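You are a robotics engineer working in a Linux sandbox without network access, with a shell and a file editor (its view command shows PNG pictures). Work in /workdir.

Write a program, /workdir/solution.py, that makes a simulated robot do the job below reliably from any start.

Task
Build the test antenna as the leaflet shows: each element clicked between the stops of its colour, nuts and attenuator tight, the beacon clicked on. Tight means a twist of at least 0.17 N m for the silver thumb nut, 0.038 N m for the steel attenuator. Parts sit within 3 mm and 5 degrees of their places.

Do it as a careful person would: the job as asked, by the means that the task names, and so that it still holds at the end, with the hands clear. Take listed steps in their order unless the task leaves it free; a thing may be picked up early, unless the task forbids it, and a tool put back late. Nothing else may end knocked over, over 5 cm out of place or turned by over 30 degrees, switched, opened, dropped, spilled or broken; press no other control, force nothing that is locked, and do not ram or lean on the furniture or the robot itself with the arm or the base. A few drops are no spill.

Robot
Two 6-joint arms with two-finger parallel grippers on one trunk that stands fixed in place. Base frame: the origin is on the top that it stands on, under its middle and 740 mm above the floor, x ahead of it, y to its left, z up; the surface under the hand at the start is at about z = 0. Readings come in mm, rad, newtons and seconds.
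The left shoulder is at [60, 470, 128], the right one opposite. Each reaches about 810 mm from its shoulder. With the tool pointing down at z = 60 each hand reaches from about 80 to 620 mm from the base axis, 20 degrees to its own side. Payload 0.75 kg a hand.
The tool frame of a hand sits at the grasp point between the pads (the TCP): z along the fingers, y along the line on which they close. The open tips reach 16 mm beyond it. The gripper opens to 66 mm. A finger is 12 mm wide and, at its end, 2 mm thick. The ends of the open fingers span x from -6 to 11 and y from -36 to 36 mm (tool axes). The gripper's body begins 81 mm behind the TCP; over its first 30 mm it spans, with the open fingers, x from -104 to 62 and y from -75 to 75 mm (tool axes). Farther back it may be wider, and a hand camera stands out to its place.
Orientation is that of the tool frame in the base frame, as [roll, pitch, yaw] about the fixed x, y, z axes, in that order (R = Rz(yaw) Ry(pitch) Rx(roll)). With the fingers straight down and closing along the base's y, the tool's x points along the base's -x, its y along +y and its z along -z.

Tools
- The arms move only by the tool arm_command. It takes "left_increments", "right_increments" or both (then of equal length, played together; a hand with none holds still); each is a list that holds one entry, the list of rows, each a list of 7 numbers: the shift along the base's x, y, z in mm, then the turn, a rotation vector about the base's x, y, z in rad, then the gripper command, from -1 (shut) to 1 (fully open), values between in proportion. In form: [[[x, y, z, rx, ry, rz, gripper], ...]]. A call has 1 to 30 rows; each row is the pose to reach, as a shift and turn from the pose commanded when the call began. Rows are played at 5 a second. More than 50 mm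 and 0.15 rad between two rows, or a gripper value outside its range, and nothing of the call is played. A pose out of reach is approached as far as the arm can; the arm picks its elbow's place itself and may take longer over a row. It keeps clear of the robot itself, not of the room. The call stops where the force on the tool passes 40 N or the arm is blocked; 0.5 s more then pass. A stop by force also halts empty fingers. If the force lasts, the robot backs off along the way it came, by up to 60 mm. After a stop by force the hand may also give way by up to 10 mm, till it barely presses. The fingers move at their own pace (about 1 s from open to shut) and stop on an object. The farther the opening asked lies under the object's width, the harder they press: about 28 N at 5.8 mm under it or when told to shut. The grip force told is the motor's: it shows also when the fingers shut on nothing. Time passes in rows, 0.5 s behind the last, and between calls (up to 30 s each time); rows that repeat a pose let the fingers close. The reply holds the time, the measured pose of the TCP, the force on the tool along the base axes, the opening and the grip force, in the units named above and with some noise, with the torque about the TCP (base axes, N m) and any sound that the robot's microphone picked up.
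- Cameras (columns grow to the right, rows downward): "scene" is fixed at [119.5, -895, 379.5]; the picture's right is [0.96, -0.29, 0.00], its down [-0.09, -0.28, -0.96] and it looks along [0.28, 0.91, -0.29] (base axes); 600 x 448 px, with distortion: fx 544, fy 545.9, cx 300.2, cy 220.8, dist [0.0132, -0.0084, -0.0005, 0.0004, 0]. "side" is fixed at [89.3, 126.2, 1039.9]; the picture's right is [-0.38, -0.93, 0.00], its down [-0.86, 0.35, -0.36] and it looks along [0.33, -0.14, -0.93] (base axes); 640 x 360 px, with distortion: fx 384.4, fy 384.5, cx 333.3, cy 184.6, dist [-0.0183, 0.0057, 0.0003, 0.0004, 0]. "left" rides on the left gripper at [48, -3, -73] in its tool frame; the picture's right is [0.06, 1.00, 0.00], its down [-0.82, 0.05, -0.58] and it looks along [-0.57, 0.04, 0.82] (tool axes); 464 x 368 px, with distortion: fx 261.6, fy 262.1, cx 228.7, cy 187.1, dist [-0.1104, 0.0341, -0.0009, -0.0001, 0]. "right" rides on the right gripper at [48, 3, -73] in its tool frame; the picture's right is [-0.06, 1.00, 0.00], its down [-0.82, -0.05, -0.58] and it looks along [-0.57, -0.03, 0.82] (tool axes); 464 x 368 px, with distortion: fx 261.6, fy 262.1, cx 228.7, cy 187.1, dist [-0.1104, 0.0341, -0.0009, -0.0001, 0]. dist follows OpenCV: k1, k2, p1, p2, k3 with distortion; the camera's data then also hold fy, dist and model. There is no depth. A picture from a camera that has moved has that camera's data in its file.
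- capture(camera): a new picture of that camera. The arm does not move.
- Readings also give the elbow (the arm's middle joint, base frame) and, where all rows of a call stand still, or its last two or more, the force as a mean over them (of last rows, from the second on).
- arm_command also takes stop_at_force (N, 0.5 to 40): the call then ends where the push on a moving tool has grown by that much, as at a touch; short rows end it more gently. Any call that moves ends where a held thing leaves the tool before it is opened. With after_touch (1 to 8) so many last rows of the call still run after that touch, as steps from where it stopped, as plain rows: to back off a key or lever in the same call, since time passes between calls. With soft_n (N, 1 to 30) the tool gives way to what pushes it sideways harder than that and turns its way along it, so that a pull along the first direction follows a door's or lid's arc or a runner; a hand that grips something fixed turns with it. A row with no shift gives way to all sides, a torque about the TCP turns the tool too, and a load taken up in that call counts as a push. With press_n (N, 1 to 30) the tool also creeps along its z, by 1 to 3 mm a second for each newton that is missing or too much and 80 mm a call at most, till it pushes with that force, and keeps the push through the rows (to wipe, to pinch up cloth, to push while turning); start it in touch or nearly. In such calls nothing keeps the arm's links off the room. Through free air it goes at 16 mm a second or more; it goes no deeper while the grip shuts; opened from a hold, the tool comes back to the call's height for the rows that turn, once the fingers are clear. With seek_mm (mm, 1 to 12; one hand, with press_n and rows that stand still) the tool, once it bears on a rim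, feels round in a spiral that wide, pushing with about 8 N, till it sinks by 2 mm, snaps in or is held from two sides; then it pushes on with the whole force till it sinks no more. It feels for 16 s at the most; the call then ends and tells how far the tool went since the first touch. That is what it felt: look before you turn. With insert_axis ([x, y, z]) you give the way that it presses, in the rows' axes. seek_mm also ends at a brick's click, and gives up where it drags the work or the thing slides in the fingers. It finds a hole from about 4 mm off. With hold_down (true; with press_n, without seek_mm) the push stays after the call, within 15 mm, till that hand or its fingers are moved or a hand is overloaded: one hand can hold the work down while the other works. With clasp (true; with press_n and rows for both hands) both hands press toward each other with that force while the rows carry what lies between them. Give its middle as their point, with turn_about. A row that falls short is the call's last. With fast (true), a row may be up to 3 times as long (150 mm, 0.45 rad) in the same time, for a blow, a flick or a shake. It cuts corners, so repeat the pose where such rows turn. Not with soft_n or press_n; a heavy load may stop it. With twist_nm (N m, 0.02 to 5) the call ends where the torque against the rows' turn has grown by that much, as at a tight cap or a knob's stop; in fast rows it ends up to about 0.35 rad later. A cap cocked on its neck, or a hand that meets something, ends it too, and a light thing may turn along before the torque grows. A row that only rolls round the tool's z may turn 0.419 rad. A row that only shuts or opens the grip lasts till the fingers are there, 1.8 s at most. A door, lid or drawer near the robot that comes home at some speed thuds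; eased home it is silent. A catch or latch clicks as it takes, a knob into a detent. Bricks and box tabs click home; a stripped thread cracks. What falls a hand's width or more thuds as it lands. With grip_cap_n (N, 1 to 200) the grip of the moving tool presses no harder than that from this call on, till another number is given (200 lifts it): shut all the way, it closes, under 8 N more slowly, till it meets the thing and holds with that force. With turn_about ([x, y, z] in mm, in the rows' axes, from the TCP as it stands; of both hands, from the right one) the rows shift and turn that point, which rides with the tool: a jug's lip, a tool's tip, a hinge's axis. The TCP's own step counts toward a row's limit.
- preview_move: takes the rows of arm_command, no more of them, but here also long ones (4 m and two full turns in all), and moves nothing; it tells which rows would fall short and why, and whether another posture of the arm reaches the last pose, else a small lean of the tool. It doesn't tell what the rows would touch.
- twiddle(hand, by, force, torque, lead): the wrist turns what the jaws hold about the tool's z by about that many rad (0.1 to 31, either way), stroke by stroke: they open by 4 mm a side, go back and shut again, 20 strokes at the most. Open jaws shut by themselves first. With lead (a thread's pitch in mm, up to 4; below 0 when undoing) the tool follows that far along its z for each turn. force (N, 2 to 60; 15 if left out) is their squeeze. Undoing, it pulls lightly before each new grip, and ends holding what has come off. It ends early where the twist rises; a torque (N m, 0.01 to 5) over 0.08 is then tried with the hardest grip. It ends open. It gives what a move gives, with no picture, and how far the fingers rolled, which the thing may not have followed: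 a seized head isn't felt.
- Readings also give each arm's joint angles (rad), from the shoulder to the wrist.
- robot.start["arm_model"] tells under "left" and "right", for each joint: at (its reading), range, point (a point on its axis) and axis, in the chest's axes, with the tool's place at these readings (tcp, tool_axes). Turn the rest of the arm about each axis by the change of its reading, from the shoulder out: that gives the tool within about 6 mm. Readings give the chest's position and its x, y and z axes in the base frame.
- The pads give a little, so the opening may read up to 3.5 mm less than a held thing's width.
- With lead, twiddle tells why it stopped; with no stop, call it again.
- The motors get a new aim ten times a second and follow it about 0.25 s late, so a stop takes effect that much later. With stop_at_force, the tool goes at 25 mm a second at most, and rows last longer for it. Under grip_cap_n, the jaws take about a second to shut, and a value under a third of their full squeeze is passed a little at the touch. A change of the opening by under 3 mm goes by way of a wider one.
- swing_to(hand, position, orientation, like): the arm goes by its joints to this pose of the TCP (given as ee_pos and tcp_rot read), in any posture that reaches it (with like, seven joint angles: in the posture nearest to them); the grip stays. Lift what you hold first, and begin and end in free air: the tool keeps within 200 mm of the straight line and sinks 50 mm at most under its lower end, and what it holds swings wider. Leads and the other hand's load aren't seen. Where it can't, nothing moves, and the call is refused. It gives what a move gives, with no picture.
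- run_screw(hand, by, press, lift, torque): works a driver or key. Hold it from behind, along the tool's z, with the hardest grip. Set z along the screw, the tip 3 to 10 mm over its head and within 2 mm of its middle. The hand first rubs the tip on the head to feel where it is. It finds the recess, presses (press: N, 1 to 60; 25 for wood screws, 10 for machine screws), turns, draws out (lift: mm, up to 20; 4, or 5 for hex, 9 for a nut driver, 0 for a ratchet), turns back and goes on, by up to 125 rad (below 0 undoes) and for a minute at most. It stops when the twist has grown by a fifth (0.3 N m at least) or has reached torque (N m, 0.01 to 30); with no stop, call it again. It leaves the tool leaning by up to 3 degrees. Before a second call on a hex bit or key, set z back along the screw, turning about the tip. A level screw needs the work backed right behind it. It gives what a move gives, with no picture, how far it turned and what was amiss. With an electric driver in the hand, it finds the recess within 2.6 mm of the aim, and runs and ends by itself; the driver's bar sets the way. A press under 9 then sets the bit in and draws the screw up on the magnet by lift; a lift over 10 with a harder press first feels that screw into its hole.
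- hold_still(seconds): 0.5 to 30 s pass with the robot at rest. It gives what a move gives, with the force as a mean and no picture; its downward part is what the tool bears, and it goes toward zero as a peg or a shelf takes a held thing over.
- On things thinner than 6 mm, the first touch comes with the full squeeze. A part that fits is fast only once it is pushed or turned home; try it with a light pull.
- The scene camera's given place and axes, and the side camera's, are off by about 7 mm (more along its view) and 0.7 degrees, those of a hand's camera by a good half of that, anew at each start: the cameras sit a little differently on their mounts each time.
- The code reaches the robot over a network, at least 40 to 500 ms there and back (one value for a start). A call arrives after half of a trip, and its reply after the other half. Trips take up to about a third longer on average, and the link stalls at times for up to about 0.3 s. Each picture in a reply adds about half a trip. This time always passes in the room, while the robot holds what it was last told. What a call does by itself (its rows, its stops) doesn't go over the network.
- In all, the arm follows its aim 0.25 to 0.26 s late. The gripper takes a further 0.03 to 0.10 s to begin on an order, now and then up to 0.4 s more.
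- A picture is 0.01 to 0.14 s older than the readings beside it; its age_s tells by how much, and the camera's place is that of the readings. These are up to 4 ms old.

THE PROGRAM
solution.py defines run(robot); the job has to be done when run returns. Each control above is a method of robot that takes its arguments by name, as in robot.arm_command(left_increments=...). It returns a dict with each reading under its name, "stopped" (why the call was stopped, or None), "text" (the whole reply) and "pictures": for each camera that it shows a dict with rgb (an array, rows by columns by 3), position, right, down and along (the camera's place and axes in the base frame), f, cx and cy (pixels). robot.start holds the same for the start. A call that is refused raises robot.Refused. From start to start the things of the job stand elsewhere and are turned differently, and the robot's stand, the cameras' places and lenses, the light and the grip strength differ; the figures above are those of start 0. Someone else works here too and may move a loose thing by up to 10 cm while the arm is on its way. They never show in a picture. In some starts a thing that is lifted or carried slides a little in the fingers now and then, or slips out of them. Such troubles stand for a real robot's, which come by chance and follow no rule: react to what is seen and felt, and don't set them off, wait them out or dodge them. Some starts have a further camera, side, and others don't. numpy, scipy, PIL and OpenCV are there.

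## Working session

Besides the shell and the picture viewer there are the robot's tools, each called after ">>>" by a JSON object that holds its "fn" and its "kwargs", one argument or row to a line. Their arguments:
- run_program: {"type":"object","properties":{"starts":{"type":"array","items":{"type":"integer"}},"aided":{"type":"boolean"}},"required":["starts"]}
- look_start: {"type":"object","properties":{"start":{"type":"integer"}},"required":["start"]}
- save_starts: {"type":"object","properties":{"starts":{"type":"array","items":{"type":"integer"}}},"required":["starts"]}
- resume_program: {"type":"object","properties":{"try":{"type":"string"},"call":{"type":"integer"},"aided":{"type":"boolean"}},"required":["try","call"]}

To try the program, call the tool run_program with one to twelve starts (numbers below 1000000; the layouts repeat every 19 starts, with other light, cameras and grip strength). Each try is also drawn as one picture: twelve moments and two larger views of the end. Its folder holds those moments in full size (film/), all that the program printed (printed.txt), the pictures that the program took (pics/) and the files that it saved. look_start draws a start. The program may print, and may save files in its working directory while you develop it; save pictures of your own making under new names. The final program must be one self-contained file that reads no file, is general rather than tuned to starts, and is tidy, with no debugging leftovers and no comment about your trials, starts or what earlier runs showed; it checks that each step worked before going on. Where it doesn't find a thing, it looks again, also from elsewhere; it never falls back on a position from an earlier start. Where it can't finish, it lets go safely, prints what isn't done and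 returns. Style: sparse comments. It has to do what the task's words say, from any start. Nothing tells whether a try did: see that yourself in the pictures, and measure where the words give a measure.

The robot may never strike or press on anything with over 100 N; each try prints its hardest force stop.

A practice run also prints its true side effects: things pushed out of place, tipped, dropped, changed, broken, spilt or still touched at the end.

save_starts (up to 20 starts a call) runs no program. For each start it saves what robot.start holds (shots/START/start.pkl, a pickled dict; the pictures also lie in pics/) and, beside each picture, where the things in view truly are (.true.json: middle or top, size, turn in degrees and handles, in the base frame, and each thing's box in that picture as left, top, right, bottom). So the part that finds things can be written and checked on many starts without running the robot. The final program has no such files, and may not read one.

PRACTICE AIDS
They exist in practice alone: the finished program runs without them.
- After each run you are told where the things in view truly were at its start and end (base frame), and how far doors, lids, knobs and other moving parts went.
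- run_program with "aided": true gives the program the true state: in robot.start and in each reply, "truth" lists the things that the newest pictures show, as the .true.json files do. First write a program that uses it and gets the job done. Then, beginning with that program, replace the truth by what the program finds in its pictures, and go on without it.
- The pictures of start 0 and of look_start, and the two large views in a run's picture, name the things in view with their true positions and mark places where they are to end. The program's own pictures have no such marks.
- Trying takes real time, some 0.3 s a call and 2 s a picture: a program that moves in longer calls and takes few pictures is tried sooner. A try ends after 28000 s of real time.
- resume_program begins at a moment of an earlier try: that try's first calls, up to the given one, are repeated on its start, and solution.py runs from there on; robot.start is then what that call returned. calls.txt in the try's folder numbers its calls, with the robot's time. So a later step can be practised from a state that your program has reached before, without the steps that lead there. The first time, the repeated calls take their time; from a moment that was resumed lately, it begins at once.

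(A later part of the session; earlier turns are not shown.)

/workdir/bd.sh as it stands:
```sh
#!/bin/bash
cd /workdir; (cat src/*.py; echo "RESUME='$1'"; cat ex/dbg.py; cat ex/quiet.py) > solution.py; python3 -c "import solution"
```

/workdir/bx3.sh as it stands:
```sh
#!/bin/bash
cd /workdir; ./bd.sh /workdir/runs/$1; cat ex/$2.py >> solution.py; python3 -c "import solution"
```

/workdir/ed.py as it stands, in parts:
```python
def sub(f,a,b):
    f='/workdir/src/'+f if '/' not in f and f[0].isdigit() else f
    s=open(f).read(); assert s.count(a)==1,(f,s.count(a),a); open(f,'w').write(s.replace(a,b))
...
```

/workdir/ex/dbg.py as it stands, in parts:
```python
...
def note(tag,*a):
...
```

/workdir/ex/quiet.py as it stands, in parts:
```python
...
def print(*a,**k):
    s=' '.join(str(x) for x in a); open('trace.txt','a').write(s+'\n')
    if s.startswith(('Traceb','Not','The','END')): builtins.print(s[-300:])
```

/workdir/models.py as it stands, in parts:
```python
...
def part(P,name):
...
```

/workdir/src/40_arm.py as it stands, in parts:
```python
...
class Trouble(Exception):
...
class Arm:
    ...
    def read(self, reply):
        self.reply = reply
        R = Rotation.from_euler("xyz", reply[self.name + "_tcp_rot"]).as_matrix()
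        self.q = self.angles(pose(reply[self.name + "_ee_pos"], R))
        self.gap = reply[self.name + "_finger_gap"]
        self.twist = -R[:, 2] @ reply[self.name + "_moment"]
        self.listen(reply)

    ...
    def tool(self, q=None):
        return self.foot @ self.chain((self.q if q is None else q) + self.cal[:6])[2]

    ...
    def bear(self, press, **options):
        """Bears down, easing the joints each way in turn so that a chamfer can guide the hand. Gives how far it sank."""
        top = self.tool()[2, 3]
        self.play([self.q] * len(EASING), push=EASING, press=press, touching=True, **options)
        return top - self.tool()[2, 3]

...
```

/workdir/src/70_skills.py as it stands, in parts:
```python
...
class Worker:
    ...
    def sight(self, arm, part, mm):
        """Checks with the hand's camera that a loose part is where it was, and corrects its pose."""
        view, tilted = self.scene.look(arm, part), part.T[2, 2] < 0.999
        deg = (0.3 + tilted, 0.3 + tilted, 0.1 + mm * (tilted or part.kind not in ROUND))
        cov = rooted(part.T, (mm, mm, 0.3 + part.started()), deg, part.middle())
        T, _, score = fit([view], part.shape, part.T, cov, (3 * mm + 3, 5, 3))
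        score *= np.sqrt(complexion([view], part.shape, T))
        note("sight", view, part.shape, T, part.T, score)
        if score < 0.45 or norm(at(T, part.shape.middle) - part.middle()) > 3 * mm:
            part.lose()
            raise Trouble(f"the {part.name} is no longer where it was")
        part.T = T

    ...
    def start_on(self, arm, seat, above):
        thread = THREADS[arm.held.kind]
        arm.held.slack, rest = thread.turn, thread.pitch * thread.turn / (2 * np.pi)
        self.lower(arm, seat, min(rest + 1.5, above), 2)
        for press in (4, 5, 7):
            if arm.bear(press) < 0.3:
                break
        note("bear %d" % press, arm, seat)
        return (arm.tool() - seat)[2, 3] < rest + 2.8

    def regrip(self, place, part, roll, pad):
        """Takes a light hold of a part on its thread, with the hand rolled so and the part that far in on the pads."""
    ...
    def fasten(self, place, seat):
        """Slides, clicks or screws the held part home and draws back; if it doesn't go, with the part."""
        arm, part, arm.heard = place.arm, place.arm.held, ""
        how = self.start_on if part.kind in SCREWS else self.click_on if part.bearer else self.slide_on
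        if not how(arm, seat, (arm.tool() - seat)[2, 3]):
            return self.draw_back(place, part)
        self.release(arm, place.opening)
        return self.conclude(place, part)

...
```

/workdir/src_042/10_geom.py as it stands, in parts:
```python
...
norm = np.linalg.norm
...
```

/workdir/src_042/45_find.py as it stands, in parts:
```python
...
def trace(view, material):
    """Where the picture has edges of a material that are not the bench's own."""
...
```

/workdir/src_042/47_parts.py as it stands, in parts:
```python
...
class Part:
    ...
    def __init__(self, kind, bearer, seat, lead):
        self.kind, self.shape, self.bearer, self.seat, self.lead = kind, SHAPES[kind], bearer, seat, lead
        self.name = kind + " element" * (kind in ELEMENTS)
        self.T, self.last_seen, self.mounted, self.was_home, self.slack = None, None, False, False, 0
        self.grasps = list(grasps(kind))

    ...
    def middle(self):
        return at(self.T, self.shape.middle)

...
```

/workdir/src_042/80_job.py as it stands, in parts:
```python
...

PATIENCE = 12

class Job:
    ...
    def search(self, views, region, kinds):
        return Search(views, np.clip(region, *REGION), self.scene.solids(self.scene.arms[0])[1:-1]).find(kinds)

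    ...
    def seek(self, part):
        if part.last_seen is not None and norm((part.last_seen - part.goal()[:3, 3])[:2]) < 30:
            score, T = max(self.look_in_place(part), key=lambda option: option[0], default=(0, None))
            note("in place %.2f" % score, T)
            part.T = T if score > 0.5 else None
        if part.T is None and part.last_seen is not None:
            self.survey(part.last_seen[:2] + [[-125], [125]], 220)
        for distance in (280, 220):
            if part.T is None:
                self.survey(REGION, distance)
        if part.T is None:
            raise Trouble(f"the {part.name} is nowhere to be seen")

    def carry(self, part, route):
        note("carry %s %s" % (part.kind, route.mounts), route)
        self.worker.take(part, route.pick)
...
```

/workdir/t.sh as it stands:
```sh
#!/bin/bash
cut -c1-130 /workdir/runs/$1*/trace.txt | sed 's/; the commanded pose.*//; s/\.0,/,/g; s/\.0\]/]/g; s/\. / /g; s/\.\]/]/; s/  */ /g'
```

```bash
cd /workdir && cat > nb.py <<'E'
import glob,re,sys
for f in sorted(g for r in sys.argv[2:] for g in glob.glob(f'runs/{r}_start*/trace.txt')):
    kind=None; L=open(f).read().split('\n')
    for i,l in enumerate(L):
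        m=re.search(r'carry (\w+) (\w+) (\w+) p(\d+)',l)
        if m: kind=m.group(1); arm=m.group(3)[0]
        if kind==sys.argv[1] and ' bear ' in l and ' over ' in L[i-2]:
            g=lambda s:s.split(' F ')[0].split()[-1]
            print(f.split('/')[1][-3:],arm,'over',g(L[i-2]),'low',g(L[i-1]),'bear'+l.split()[2],g(l))
E
python3 nb.py nut 042 046; python3 nb.py attenuator 046; ./t.sh 046_start256 | grep -n -B8 -A12 thud | cut -c1-150
```

```text
228 l over -0.2,0.9,13.4 low -0.5,-0.9,9.6 bear5 -1.1,-0.6,6.9
228 r over 0.4,0.2,13.6 low 0.3,-0.5,6.3 bear4 0.4,-0.6,6.3
229 l over -0.1,0.3,13.2 low -0.2,0.3,6.6 bear4 -0.2,0.3,6.5
229 r over -0.4,0.0,12.0 low -0.1,-0.1,7.6 bear5 -0.1,0.4,6.1
230 l over -0.5,0.3,13.0 low -0.2,0.1,6.5 bear4 -0.2,0.1,6.5
230 r over 0.4,-0.3,12.8 low -0.1,-0.5,8.1 bear5 -0.3,-0.3,5.9
231 l over -0.2,-0.4,13.1 low 0.2,0.0,6.3 bear4 0.3,0.0,6.2
231 r over 0.4,-0.4,11.9 low 0.4,-0.7,7.4 bear5 0.7,-0.9,6.4
232 l over 0.2,0.5,12.9 low -0.7,0.1,6.4 bear4 -0.7,0.1,6.4
232 r over -0.3,0.4,12.5 low 0.3,-0.2,6.5 bear4 0.4,-0.2,6.3
234 l over -0.0,0.0,13.1 low 0.1,0.1,8.0 bear5 0.3,0.1,6.6
234 r over -0.1,-0.3,11.7 low 0.0,-1.2,7.2 bear5 0.2,-0.8,6.7
235 l over 0.2,-0.4,13.7 low 0.4,-0.0,6.7 bear4 0.5,0.0,6.8
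235 r over -0.2,0.3,10.9 low -0.7,-0.1,7.8 bear5 -0.9,0.1,6.6
236 l over 0.1,0.5,13.8 low -0.8,0.9,7.7 bear5 -0.8,1.0,6.7
236 r over 1.1,1.8,12.5 low 0.5,-0.6,8.3 bear5 -0.1,-0.3,6.3
238 l over -0.0,-0.1,13.5 low -0.5,0.1,7.1 bear4 -0.5,0.1,7.1
238 r over -0.4,-0.0,13.2 low -0.0,-0.5,6.8 bear4 0.1,-0.5,6.7
239 l over 0.4,0.4,14.2 low 0.0,0.1,7.0 bear4 0.0,0.1,7.0
239 r over -0.4,-0.2,11.1 low -0.1,-0.4,6.9 bear5 -0.1,-0.3,6.3
240 l over -0.4,-0.3,12.2 low 0.8,0.5,8.2 bear5 0.6,0.4,6.6
240 r over -0.6,0.7,13.2 low 0.5,0.1,7.8 bear5 0.3,-0.2,6.1
244 l over 0.4,0.0,12.7 low -1.2,0.0,7.2 bear4 -1.2,-0.1,7.0
244 r over 0.0,-0.5,12.5 low -0.2,-0.9,6.7 bear4 -0.1,-0.9,6.7
249 l over -0.4,-0.4,13.5 low 0.1,0.1,9.4 bear5 -0.2,-0.2,7.3
249 r over -0.0,0.1,12.9 low 0.4,-0.1,7.6 bear5 0.2,-0.4,6.6
252 l over -0.3,0.5,11.6 low 0.3,0.4,6.7 bear4 0.4,0.4,6.7
252 r over -0.5,-0.3,11.5 low 0.2,-0.9,6.7 bear4 0.3,-0.9,6.7
256 l over 0.0,0.2,12.5 low 1.0,-1.1,9.7 bear5 1.0,-1.0,8.6
256 l over 0.3,0.0,13.6 low -0.1,0.2,6.9 bear4 0.0,0.2,6.8
256 r over 0.8,0.2,12.2 low -0.5,-0.7,7.5 bear5 -1.2,-0.5,6.5
260 l over -0.8,-0.5,10.2 low -1.7,-0.5,6.8 bear4 -1.7,-0.5,6.9
260 r over 0.4,0.0,13.2 low -0.0,-0.2,8.4 bear5 -0.1,-0.7,6.5
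261 l over -0.1,-0.2,13.0 low 0.0,-0.2,7.8 bear5 -0.4,-0.6,6.8
261 r over 0.1,1.1,14.2 low 0.3,-0.1,7.7 bear5 0.6,0.2,6.8
262 l over -0.3,0.1,12.3 low 0.2,0.8,7.1 bear4 0.3,0.8,7.1
262 r over 0.3,-0.1,13.0 low 0.0,-1.1,7.0 bear4 0.1,-1.1,6.9
263 l over -0.3,-0.2,14.3 low -0.7,0.1,7.0 bear4 -0.6,-0.0,7.0
263 r over -0.2,-0.4,12.3 low -1.7,-0.3,8.4 bear5 -0.3,-0.6,7.3
264 l over -0.2,0.3,14.4 low -0.5,-0.6,7.5 bear4 -0.5,-0.6,7.4
264 r over -0.1,-0.5,12.5 low 0.3,-0.5,6.5 bear4 0.3,-0.5,6.4
265 l over -0.1,-0.2,12.0 low -0.1,-0.0,6.7 bear4 0.0,0.0,6.5
265 r over 0.3,0.2,13.6 low -0.4,-0.3,6.5 bear4 -0.3,-0.3,6.4
268 l over -0.3,0.2,12.6 low -0.1,0.7,8.1 bear5 -0.5,0.5,6.9
268 r over -0.1,0.2,13.1 low -0.8,-0.5,7.0 bear4 -0.7,-0.4,6.9
283 l over 0.1,0.4,10.8 low 0.1,0.2,6.9 bear4 0.1,0.2,7.0
283 r over -0.4,-0.2,14.0 low -0.3,-0.7,7.4 bear4 -0.2,-0.7,7.4
284 l over -0.0,0.3,10.8 low 0.2,-0.3,8.1 bear5 0.3,0.1,7.4
284 r over 0.3,-0.0,14.1 low -0.5,-0.9,7.5 bear4 -0.5,-0.9,7.5
249 r over 0.2,0.2,9.0 low 0.6,-0.2,3.7 bear5 -0.5,0.1,1.3
252 l over -0.4,-0.2,10.9 low -0.2,-0.2,2.2 bear4 -0.1,-0.3,2.1
256 l over 0.5,0.6,10.4 low 1.3,0.1,4.2 bear5 0.0,0.1,1.6
261 l over 0.4,-0.4,10.3 low -0.0,0.3,4.1 bear5 -0.6,0.1,2.0
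263 r over 0.5,-0.4,10.1 low 0.5,0.2,4.2 bear5 0.1,0.1,1.2
264 r over 0.6,-0.2,11.3 low -0.5,-0.5,6.0 bear7 -0.3,-0.1,1.9
268 r over 0.1,-0.2,11.9 low 0.3,-0.3,3.9 bear5 -0.2,-0.1,1.5
283 r over -0.2,0.5,9.2 low -0.6,-0.1,4.9 bear5 -0.4,0.4,1.9
80- 189 sight 0.83 -0.5,0.4,0.1 r 0.1,-0,0.0
81- 191 sight 0.84 -0.2,0,0.7 r -0,-0.2,0.0
82- 194 grip -0.1,0.4,0.0 F -1,0,1 M-0.00 q0.99 g 23.7 
83- 197 hold 0.86 0.5,0.1,-0.6 r 1.1,1.3,0.0
84- 197 aim 0.64 -0.3,0,0.0 r 0,0,-0.0
85- 201 over 0,0.2,12.5 F 7,-6,0 M0.02 q-0.04 g 23.7 
86- 202 lower 8 1,-1.1,9.7 F -0,-1,3 M-0.04 q-0.05 g 23.7 
87- 204 bear 5 1,-1,8.6 F -4,4,5 M-0.01 q-0.04 g 23.7 
88: HEARD 205 thud
89: 208 centred 0.5,0.1,0.6 F 1,-1,4 M0.09 q2.80 g 34.4 thud
90-Trouble: the fingers didn't shut on the nut as they should
91- 215 in place 0.14 [365 176 94] T2
92- 224 found nut 0.78 [460 158 8] T0
93-224 t396 carry nut True left p0 c1.3/0.9 o18 [458 156 12] [363 178 99.]
94- 227 sight 0.83 -0.4,0.2,0.4 r 0.2,-0.1,0.0
95- 229 sight 0.86 0.1,-0.4,0.6 r 0.2,-0.2,-0.0
96: 232 grip 0.3,-0.2,0.1 F 0,-1,-1 M0.03 q1.43 g 23.8 thud
97- 235 hold 0.86 0,0.1,-0.3 r 0.5,2.3,0.0
98- 235 aim 0.59 -0.3,0.4,-0.0 r 0,-0,0.0
99: 236 over 0.3,0,13.6 F 7,-7,-0 M0.04 q-0.06 g 23.8 thud
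100- 237 lower 8 -0.1,0.2,6.9 F 0,1,11 M0.02 q-0.05 g 23.5 
101- 238 bear 4 0,0.2,6.8 F -2,2,11 M0.02 q-0.05 g 23.5 
102- 250 centred -0.6,-0.7,-0.4 F -1,2,2 M-0.03 q2.80 g 34.7 
103- 253 turn 32.9 False -0.2,0.2,9.9 F 2,-1,2 M-0.02 q-2.79 g 22.7 
104- 266 centred -0.9,0.4,0.2 F -0,1,-2 M-0.01 q2.80 g 34.9 
105- 269 turn 27.3 False -0.7,0.3,10.3 F 1,-1,0 M-0.03 q-2.79 g 22.9 
106- 278 centred 0,-0,0.5 F -5,5,-1 M0.03 q2.81 g 35.0 
107- 281 turn 21.7 False -0,-0,9.4 F 1,-1,-0 M0.02 q-2.78 g 22.4 
108- 287 centred -0.5,0.2,-0.8 F 4,-3,3 M0.03 q2.81 g 34.6 
109- 290 turn 16.2 False -0.7,0.3,7.4 F -3,2,-0 M-0.00 q-2.77 g 22.9 
110- 295 centred 0.1,-0.3,0.9 F 1,0,-1 M0.03 q2.80 g 34.8 
111- 298 turn 10.6 False -0.4,0,7.9 F 3,-3,2 M0.04 q-2.77 g 22.8 
```

```bash
cd /workdir && cat ed.py && python3 - <<'E'
from ed import *
sub('src/70_skills.py','''        if score < 0.45 or norm(''','''        if score < 0.45 / (1 + part.overlooked) or norm(''')
sub('src/70_skills.py','''        for press in (4, 5, 7):
            if arm.bear(press) < 0.3:
                break
        note("bear %d" % press, arm, seat)
        return (arm.tool() - seat)[2, 3] < rest + 2.8
''','''        for press in (4, 5, 7):
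            sank, low = arm.bear(press), (arm.tool() - seat)[2, 3] < rest + min(1.7 + 0.3 * arm.held.balks, 2.8)
            if low and sank < 0.3:
                break
        note("bear %d" % press, arm, seat)
        return low
''')
sub('src/70_skills.py','''        if not how(arm, seat, (arm.tool() - seat)[2, 3]):
''','''        if not how(arm, seat, (arm.tool() - seat)[2, 3]):
            part.balks += 1
''')
sub('src/47_parts.py','''        self.T, self.last_seen, self.mounted, self.was_home, self.slack = None, None, False, False, 0
''','''        self.T, self.last_seen, self.mounted, self.was_home = None, None, False, False
        self.slack, self.balks, self.overlooked = 0, 0, 0
''')
sub('src/80_job.py','''            raise Trouble(f"the {part.name} is nowhere to be seen")
''','''            raise Trouble(f"the {part.name} is nowhere to be seen")
        unmoved = part.last_seen is not None and norm(part.middle() - part.last_seen) < 8
        part.overlooked = (part.overlooked + 1) * unmoved
''')
sub('src/80_job.py','PATIENCE = 12','PATIENCE = 16')
E
cat ex/quiet.py; echo "LIMIT=900" > ex/x16.py; ./bx3.sh 046_start284/ck800.pkl x16; grep -n "^ *800\b\|^ *799\b\|^ *801\b" runs/046_start284/calls.txt | cut -c1-150
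```

```text
def sub(f,a,b):
    f='/workdir/src/'+f if '/' not in f and f[0].isdigit() else f
    s=open(f).read(); assert s.count(a)==1,(f,s.count(a),a); open(f,'w').write(s.replace(a,b))
def cut(f,a,b,new):
    f='/workdir/src/'+f if '/' not in f and f[0].isdigit() else f
    s=open(f).read(); assert s.count(a)==1,(f,s.count(a),a); i=s.index(a); j=s.index(b,i) if b else len(s); open(f,'w').write(s[:i]+new+s[j:])
import builtins
def print(*a,**k):
    s=' '.join(str(x) for x in a); open('trace.txt','a').write(s+'\n')
    if s.startswith(('Traceb','Not','The','END')): builtins.print(s[-300:])
799:799 1636.7 s arm_command
800:800 1637.1 s capture
801:801 1663.7 s arm_command
```

>>> {"fn": "resume_program", "kwargs": {
  "try": "046_start284",
  "call": 800
}}

```text
start 284: the program ran to its end; ended at 1637 s after 0 calls; force stops 0; side effects: none; picture: runs/047_start284/film.png
truly, at the start (base frame, mm): aluminium boom middle [188.0, -63.0, 14.0], turned 100.0 degrees; black post middle [456.0, -15.0, 31.0], turned -134.0 degrees; cream bush middle [293.0, 64.0, 14.0], turned 123.0 degrees; black post middle [262.0, -183.0, 31.0], turned 122.0 degrees; cream bush middle [281.0, -255.0, 14.0], turned -91.0 degrees; silver thumb nut middle [295.0, 126.0, 15.0], turned -90.0 degrees; silver thumb nut middle [295.0, -346.0, 15.0], turned -90.0 degrees; black reflector middle [182.0, -330.0, 16.0], turned -20.0 degrees; white dipole middle [438.0, 138.0, 28.0], turned 114.0 degrees; brown director middle [368.0, -396.0, 24.0], turned -63.0 degrees; red director middle [534.0, 142.0, 16.0], turned -65.0 degrees; orange director middle [239.0, -334.0, 24.0], turned -120.0 degrees; yellow director middle [176.0, 216.0, 16.0], turned 79.0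 degrees; green director middle [240.0, -448.0, 24.0], turned 4.0 degrees; blue director middle [293.0, -81.0, 24.0], turned -72.0 degrees; purple director middle [304.0, 175.0, 24.0], turned -128.0 degrees
truly, at the end (base frame, mm): aluminium boom middle [365.0, -111.0, 89.0], turned -90.0 degrees; black post middle [366.0, 65.0, 45.0], turned 133.0 degrees; cream bush middle [365.0, 65.0, 74.0], turned -146.0 degrees; black post middle [365.0, -286.0, 45.0], turned 94.0 degrees; cream bush middle [364.0, -286.0, 74.0], turned 177.0 degrees; silver thumb nut middle [365.0, 66.0, 102.0], turned 13.0 degrees; silver thumb nut middle [365.0, -286.0, 102.0], turned -47.0 degrees; black reflector middle [366.0, 27.0, 102.0], turned 90.0 degrees; white dipole middle [365.0, -9.0, 105.0], turned 89.0 degrees; brown director middle [365.0, -47.0, 102.0], turned 91.0 degrees; red director middle [365.0, -81.0, 102.0], turned 91.0 degrees; orange director middle [365.0, -115.0, 102.0], turned 90.0 degrees; yellow director middle [365.0, -149.0, 102.0], turned -92.0 degrees; green director middle [365.0, -183.0, 102.0], turned -92.0 degrees; blue director middle [365.0, -217.0, 102.0], turned -90.0 degrees; purple director middle [365.0, -251.0, 102.0], turned -89.0 degrees
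ws]}, **options))
              ~~~~~~~~~~~~~~~~~~~~~~^^^^^^^^^^^^^^^^^^^^^^^^^^^^^^^^^^^^^^^^^^^^^^^^^^
  File "solution.py", line 1927, in call
    if time.time()-T00>LIMIT: raise RuntimeError('out of time')
                              ^^^^^^^^^^^^^^^^^^^^^^^^^^^^^^^^^
RuntimeError: out of time

END real 19 calls 800 t0 cpu 19
```

>>> {"fn": "resume_program", "kwargs": {
  "try": "046_start284",
  "call": 800
}}

```text
start 284: the program ran to its end; ended at 1753 s after 41 calls; force stops 0; side effects: none; picture: runs/048_start284/film.png
truly, at the start (base frame, mm): aluminium boom middle [188.0, -63.0, 14.0], turned 100.0 degrees; black post middle [456.0, -15.0, 31.0], turned -134.0 degrees; cream bush middle [293.0, 64.0, 14.0], turned 123.0 degrees; black post middle [262.0, -183.0, 31.0], turned 122.0 degrees; cream bush middle [281.0, -255.0, 14.0], turned -91.0 degrees; silver thumb nut middle [295.0, 126.0, 15.0], turned -90.0 degrees; silver thumb nut middle [295.0, -346.0, 15.0], turned -90.0 degrees; black reflector middle [182.0, -330.0, 16.0], turned -20.0 degrees; white dipole middle [438.0, 138.0, 28.0], turned 114.0 degrees; brown director middle [368.0, -396.0, 24.0], turned -63.0 degrees; red director middle [534.0, 142.0, 16.0], turned -65.0 degrees; orange director middle [239.0, -334.0, 24.0], turned -120.0 degrees; yellow director middle [176.0, 216.0, 16.0], turned 79.0 degrees; green director middle [240.0, -448.0, 24.0], turned 4.0 degrees; blue director middle [293.0, -81.0, 24.0], turned -72.0 degrees; purple director middle [304.0, 175.0, 24.0], turned -128.0 degrees
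truly, at the end (base frame, mm): aluminium boom middle [365.0, -111.0, 89.0], turned -90.0 degrees; black post middle [366.0, 65.0, 45.0], turned 133.0 degrees; cream bush middle [365.0, 65.0, 74.0], turned -146.0 degrees; black post middle [365.0, -286.0, 45.0], turned 94.0 degrees; cream bush middle [364.0, -286.0, 74.0], turned 177.0 degrees; silver thumb nut middle [365.0, 66.0, 102.0], turned 13.0 degrees; silver thumb nut middle [365.0, -286.0, 102.0], turned -47.0 degrees; black reflector middle [366.0, 27.0, 102.0], turned 90.0 degrees; white dipole middle [365.0, -9.0, 105.0], turned 89.0 degrees; brown director middle [365.0, -47.0, 102.0], turned 91.0 degrees; red director middle [365.0, -81.0, 102.0], turned 91.0 degrees; orange director middle [365.0, -115.0, 102.0], turned 90.0 degrees; yellow director middle [365.0, -149.0, 102.0], turned -92.0 degrees; green director middle [365.0, -183.0, 102.0], turned -92.0 degrees; blue director middle [365.0, -217.0, 102.0], turned -90.0 degrees; purple director middle [365.0, -251.0, 102.0], turned -89.0 degrees
The antenna is built.
END real 120 calls 841 t1753 cpu 37
```

```bash
cd /workdir && ./t.sh 048_start284 | cut -c1-150; ls runs/048_start284/film
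```

```text
800 t0 carry beacon True right p35 c3.9/3.5 o18 [160 -75 9] [367 102 168.]
 803 sight 0.50 5,-1.3,0.0 r -0.7,-2,-2.1
 805 sight 0.36 -0.5,-0.4,-0.6 r 0.7,3.3,1.2
Trouble: the beacon is no longer where it was
 818 found beacon 0.77 [181 -79 10] T84
818 t1689 carry beacon True right p35 c3.0/3.5 o18 [159 -75 11] [367 102 168.]
 820 sight 0.60 -0.5,-0.1,0.5 r -1,-5.1,-0.5
 822 sight 0.27 1.3,-0.2,-0.2 r -0.9,-4.2,-0.1
 824 grip -0.2,0.6,1.0 F -0,0,-0 M-0.02 q2.60 g 20.3 
 828 hold 0.92 1.1,0,-1.2 r -0,1.8,-0.0
 828 aim 0.38 0.6,-0.5,0.0 r -0,-0,0.0
 833 over 0.3,0.4,11.5 F 2,4,3 M0.02 q-1.85 g 20.3 
 834 lower 2 -0.6,-0.7,7.1 F 4,12,5 M-0.03 q-1.83 g 20.3 
 835 bear 4 -0.6,-0.4,2.2 F -4,-10,-2 M-0.02 q-1.84 g 20.3 
 836 bear 7 -1.4,-0.1,1.2 F -2,0,8 M0.07 q-1.84 g 20.3 snap
 839 confirm 0.89 -0.3,-0.6,1.6 r 0.1,-0.9,0.0
The antenna is built.
END real 120 calls 841 t1753 cpu 37
00_1637s.png
01_1637s.png
02_1637s.png
03_1724s.png
04_1724s.png
05_1724s.png
06_1724s.png
07_1724s.png
08_1724s.png
09_1753s.png
10_1753s.png
11_1753s.png
```

```bash
cd /workdir && ./bd.sh && tail -5 solution.py && grep -n "^RESUME" solution.py
```

```text
    pickle.dump(REC.log,open('log.pkl','wb')); print('END real %.0f calls'%(time.time()-t0),REC.n,'t%.0f'%REC.t,'cpu %.0f'%(time.process_time()-t))
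import builtins
def print(*a,**k):
    s=' '.join(str(x) for x in a); open('trace.txt','a').write(s+'\n')
    if s.startswith(('Traceb','Not','The','END')): builtins.print(s[-300:])
1915:RESUME=''
```

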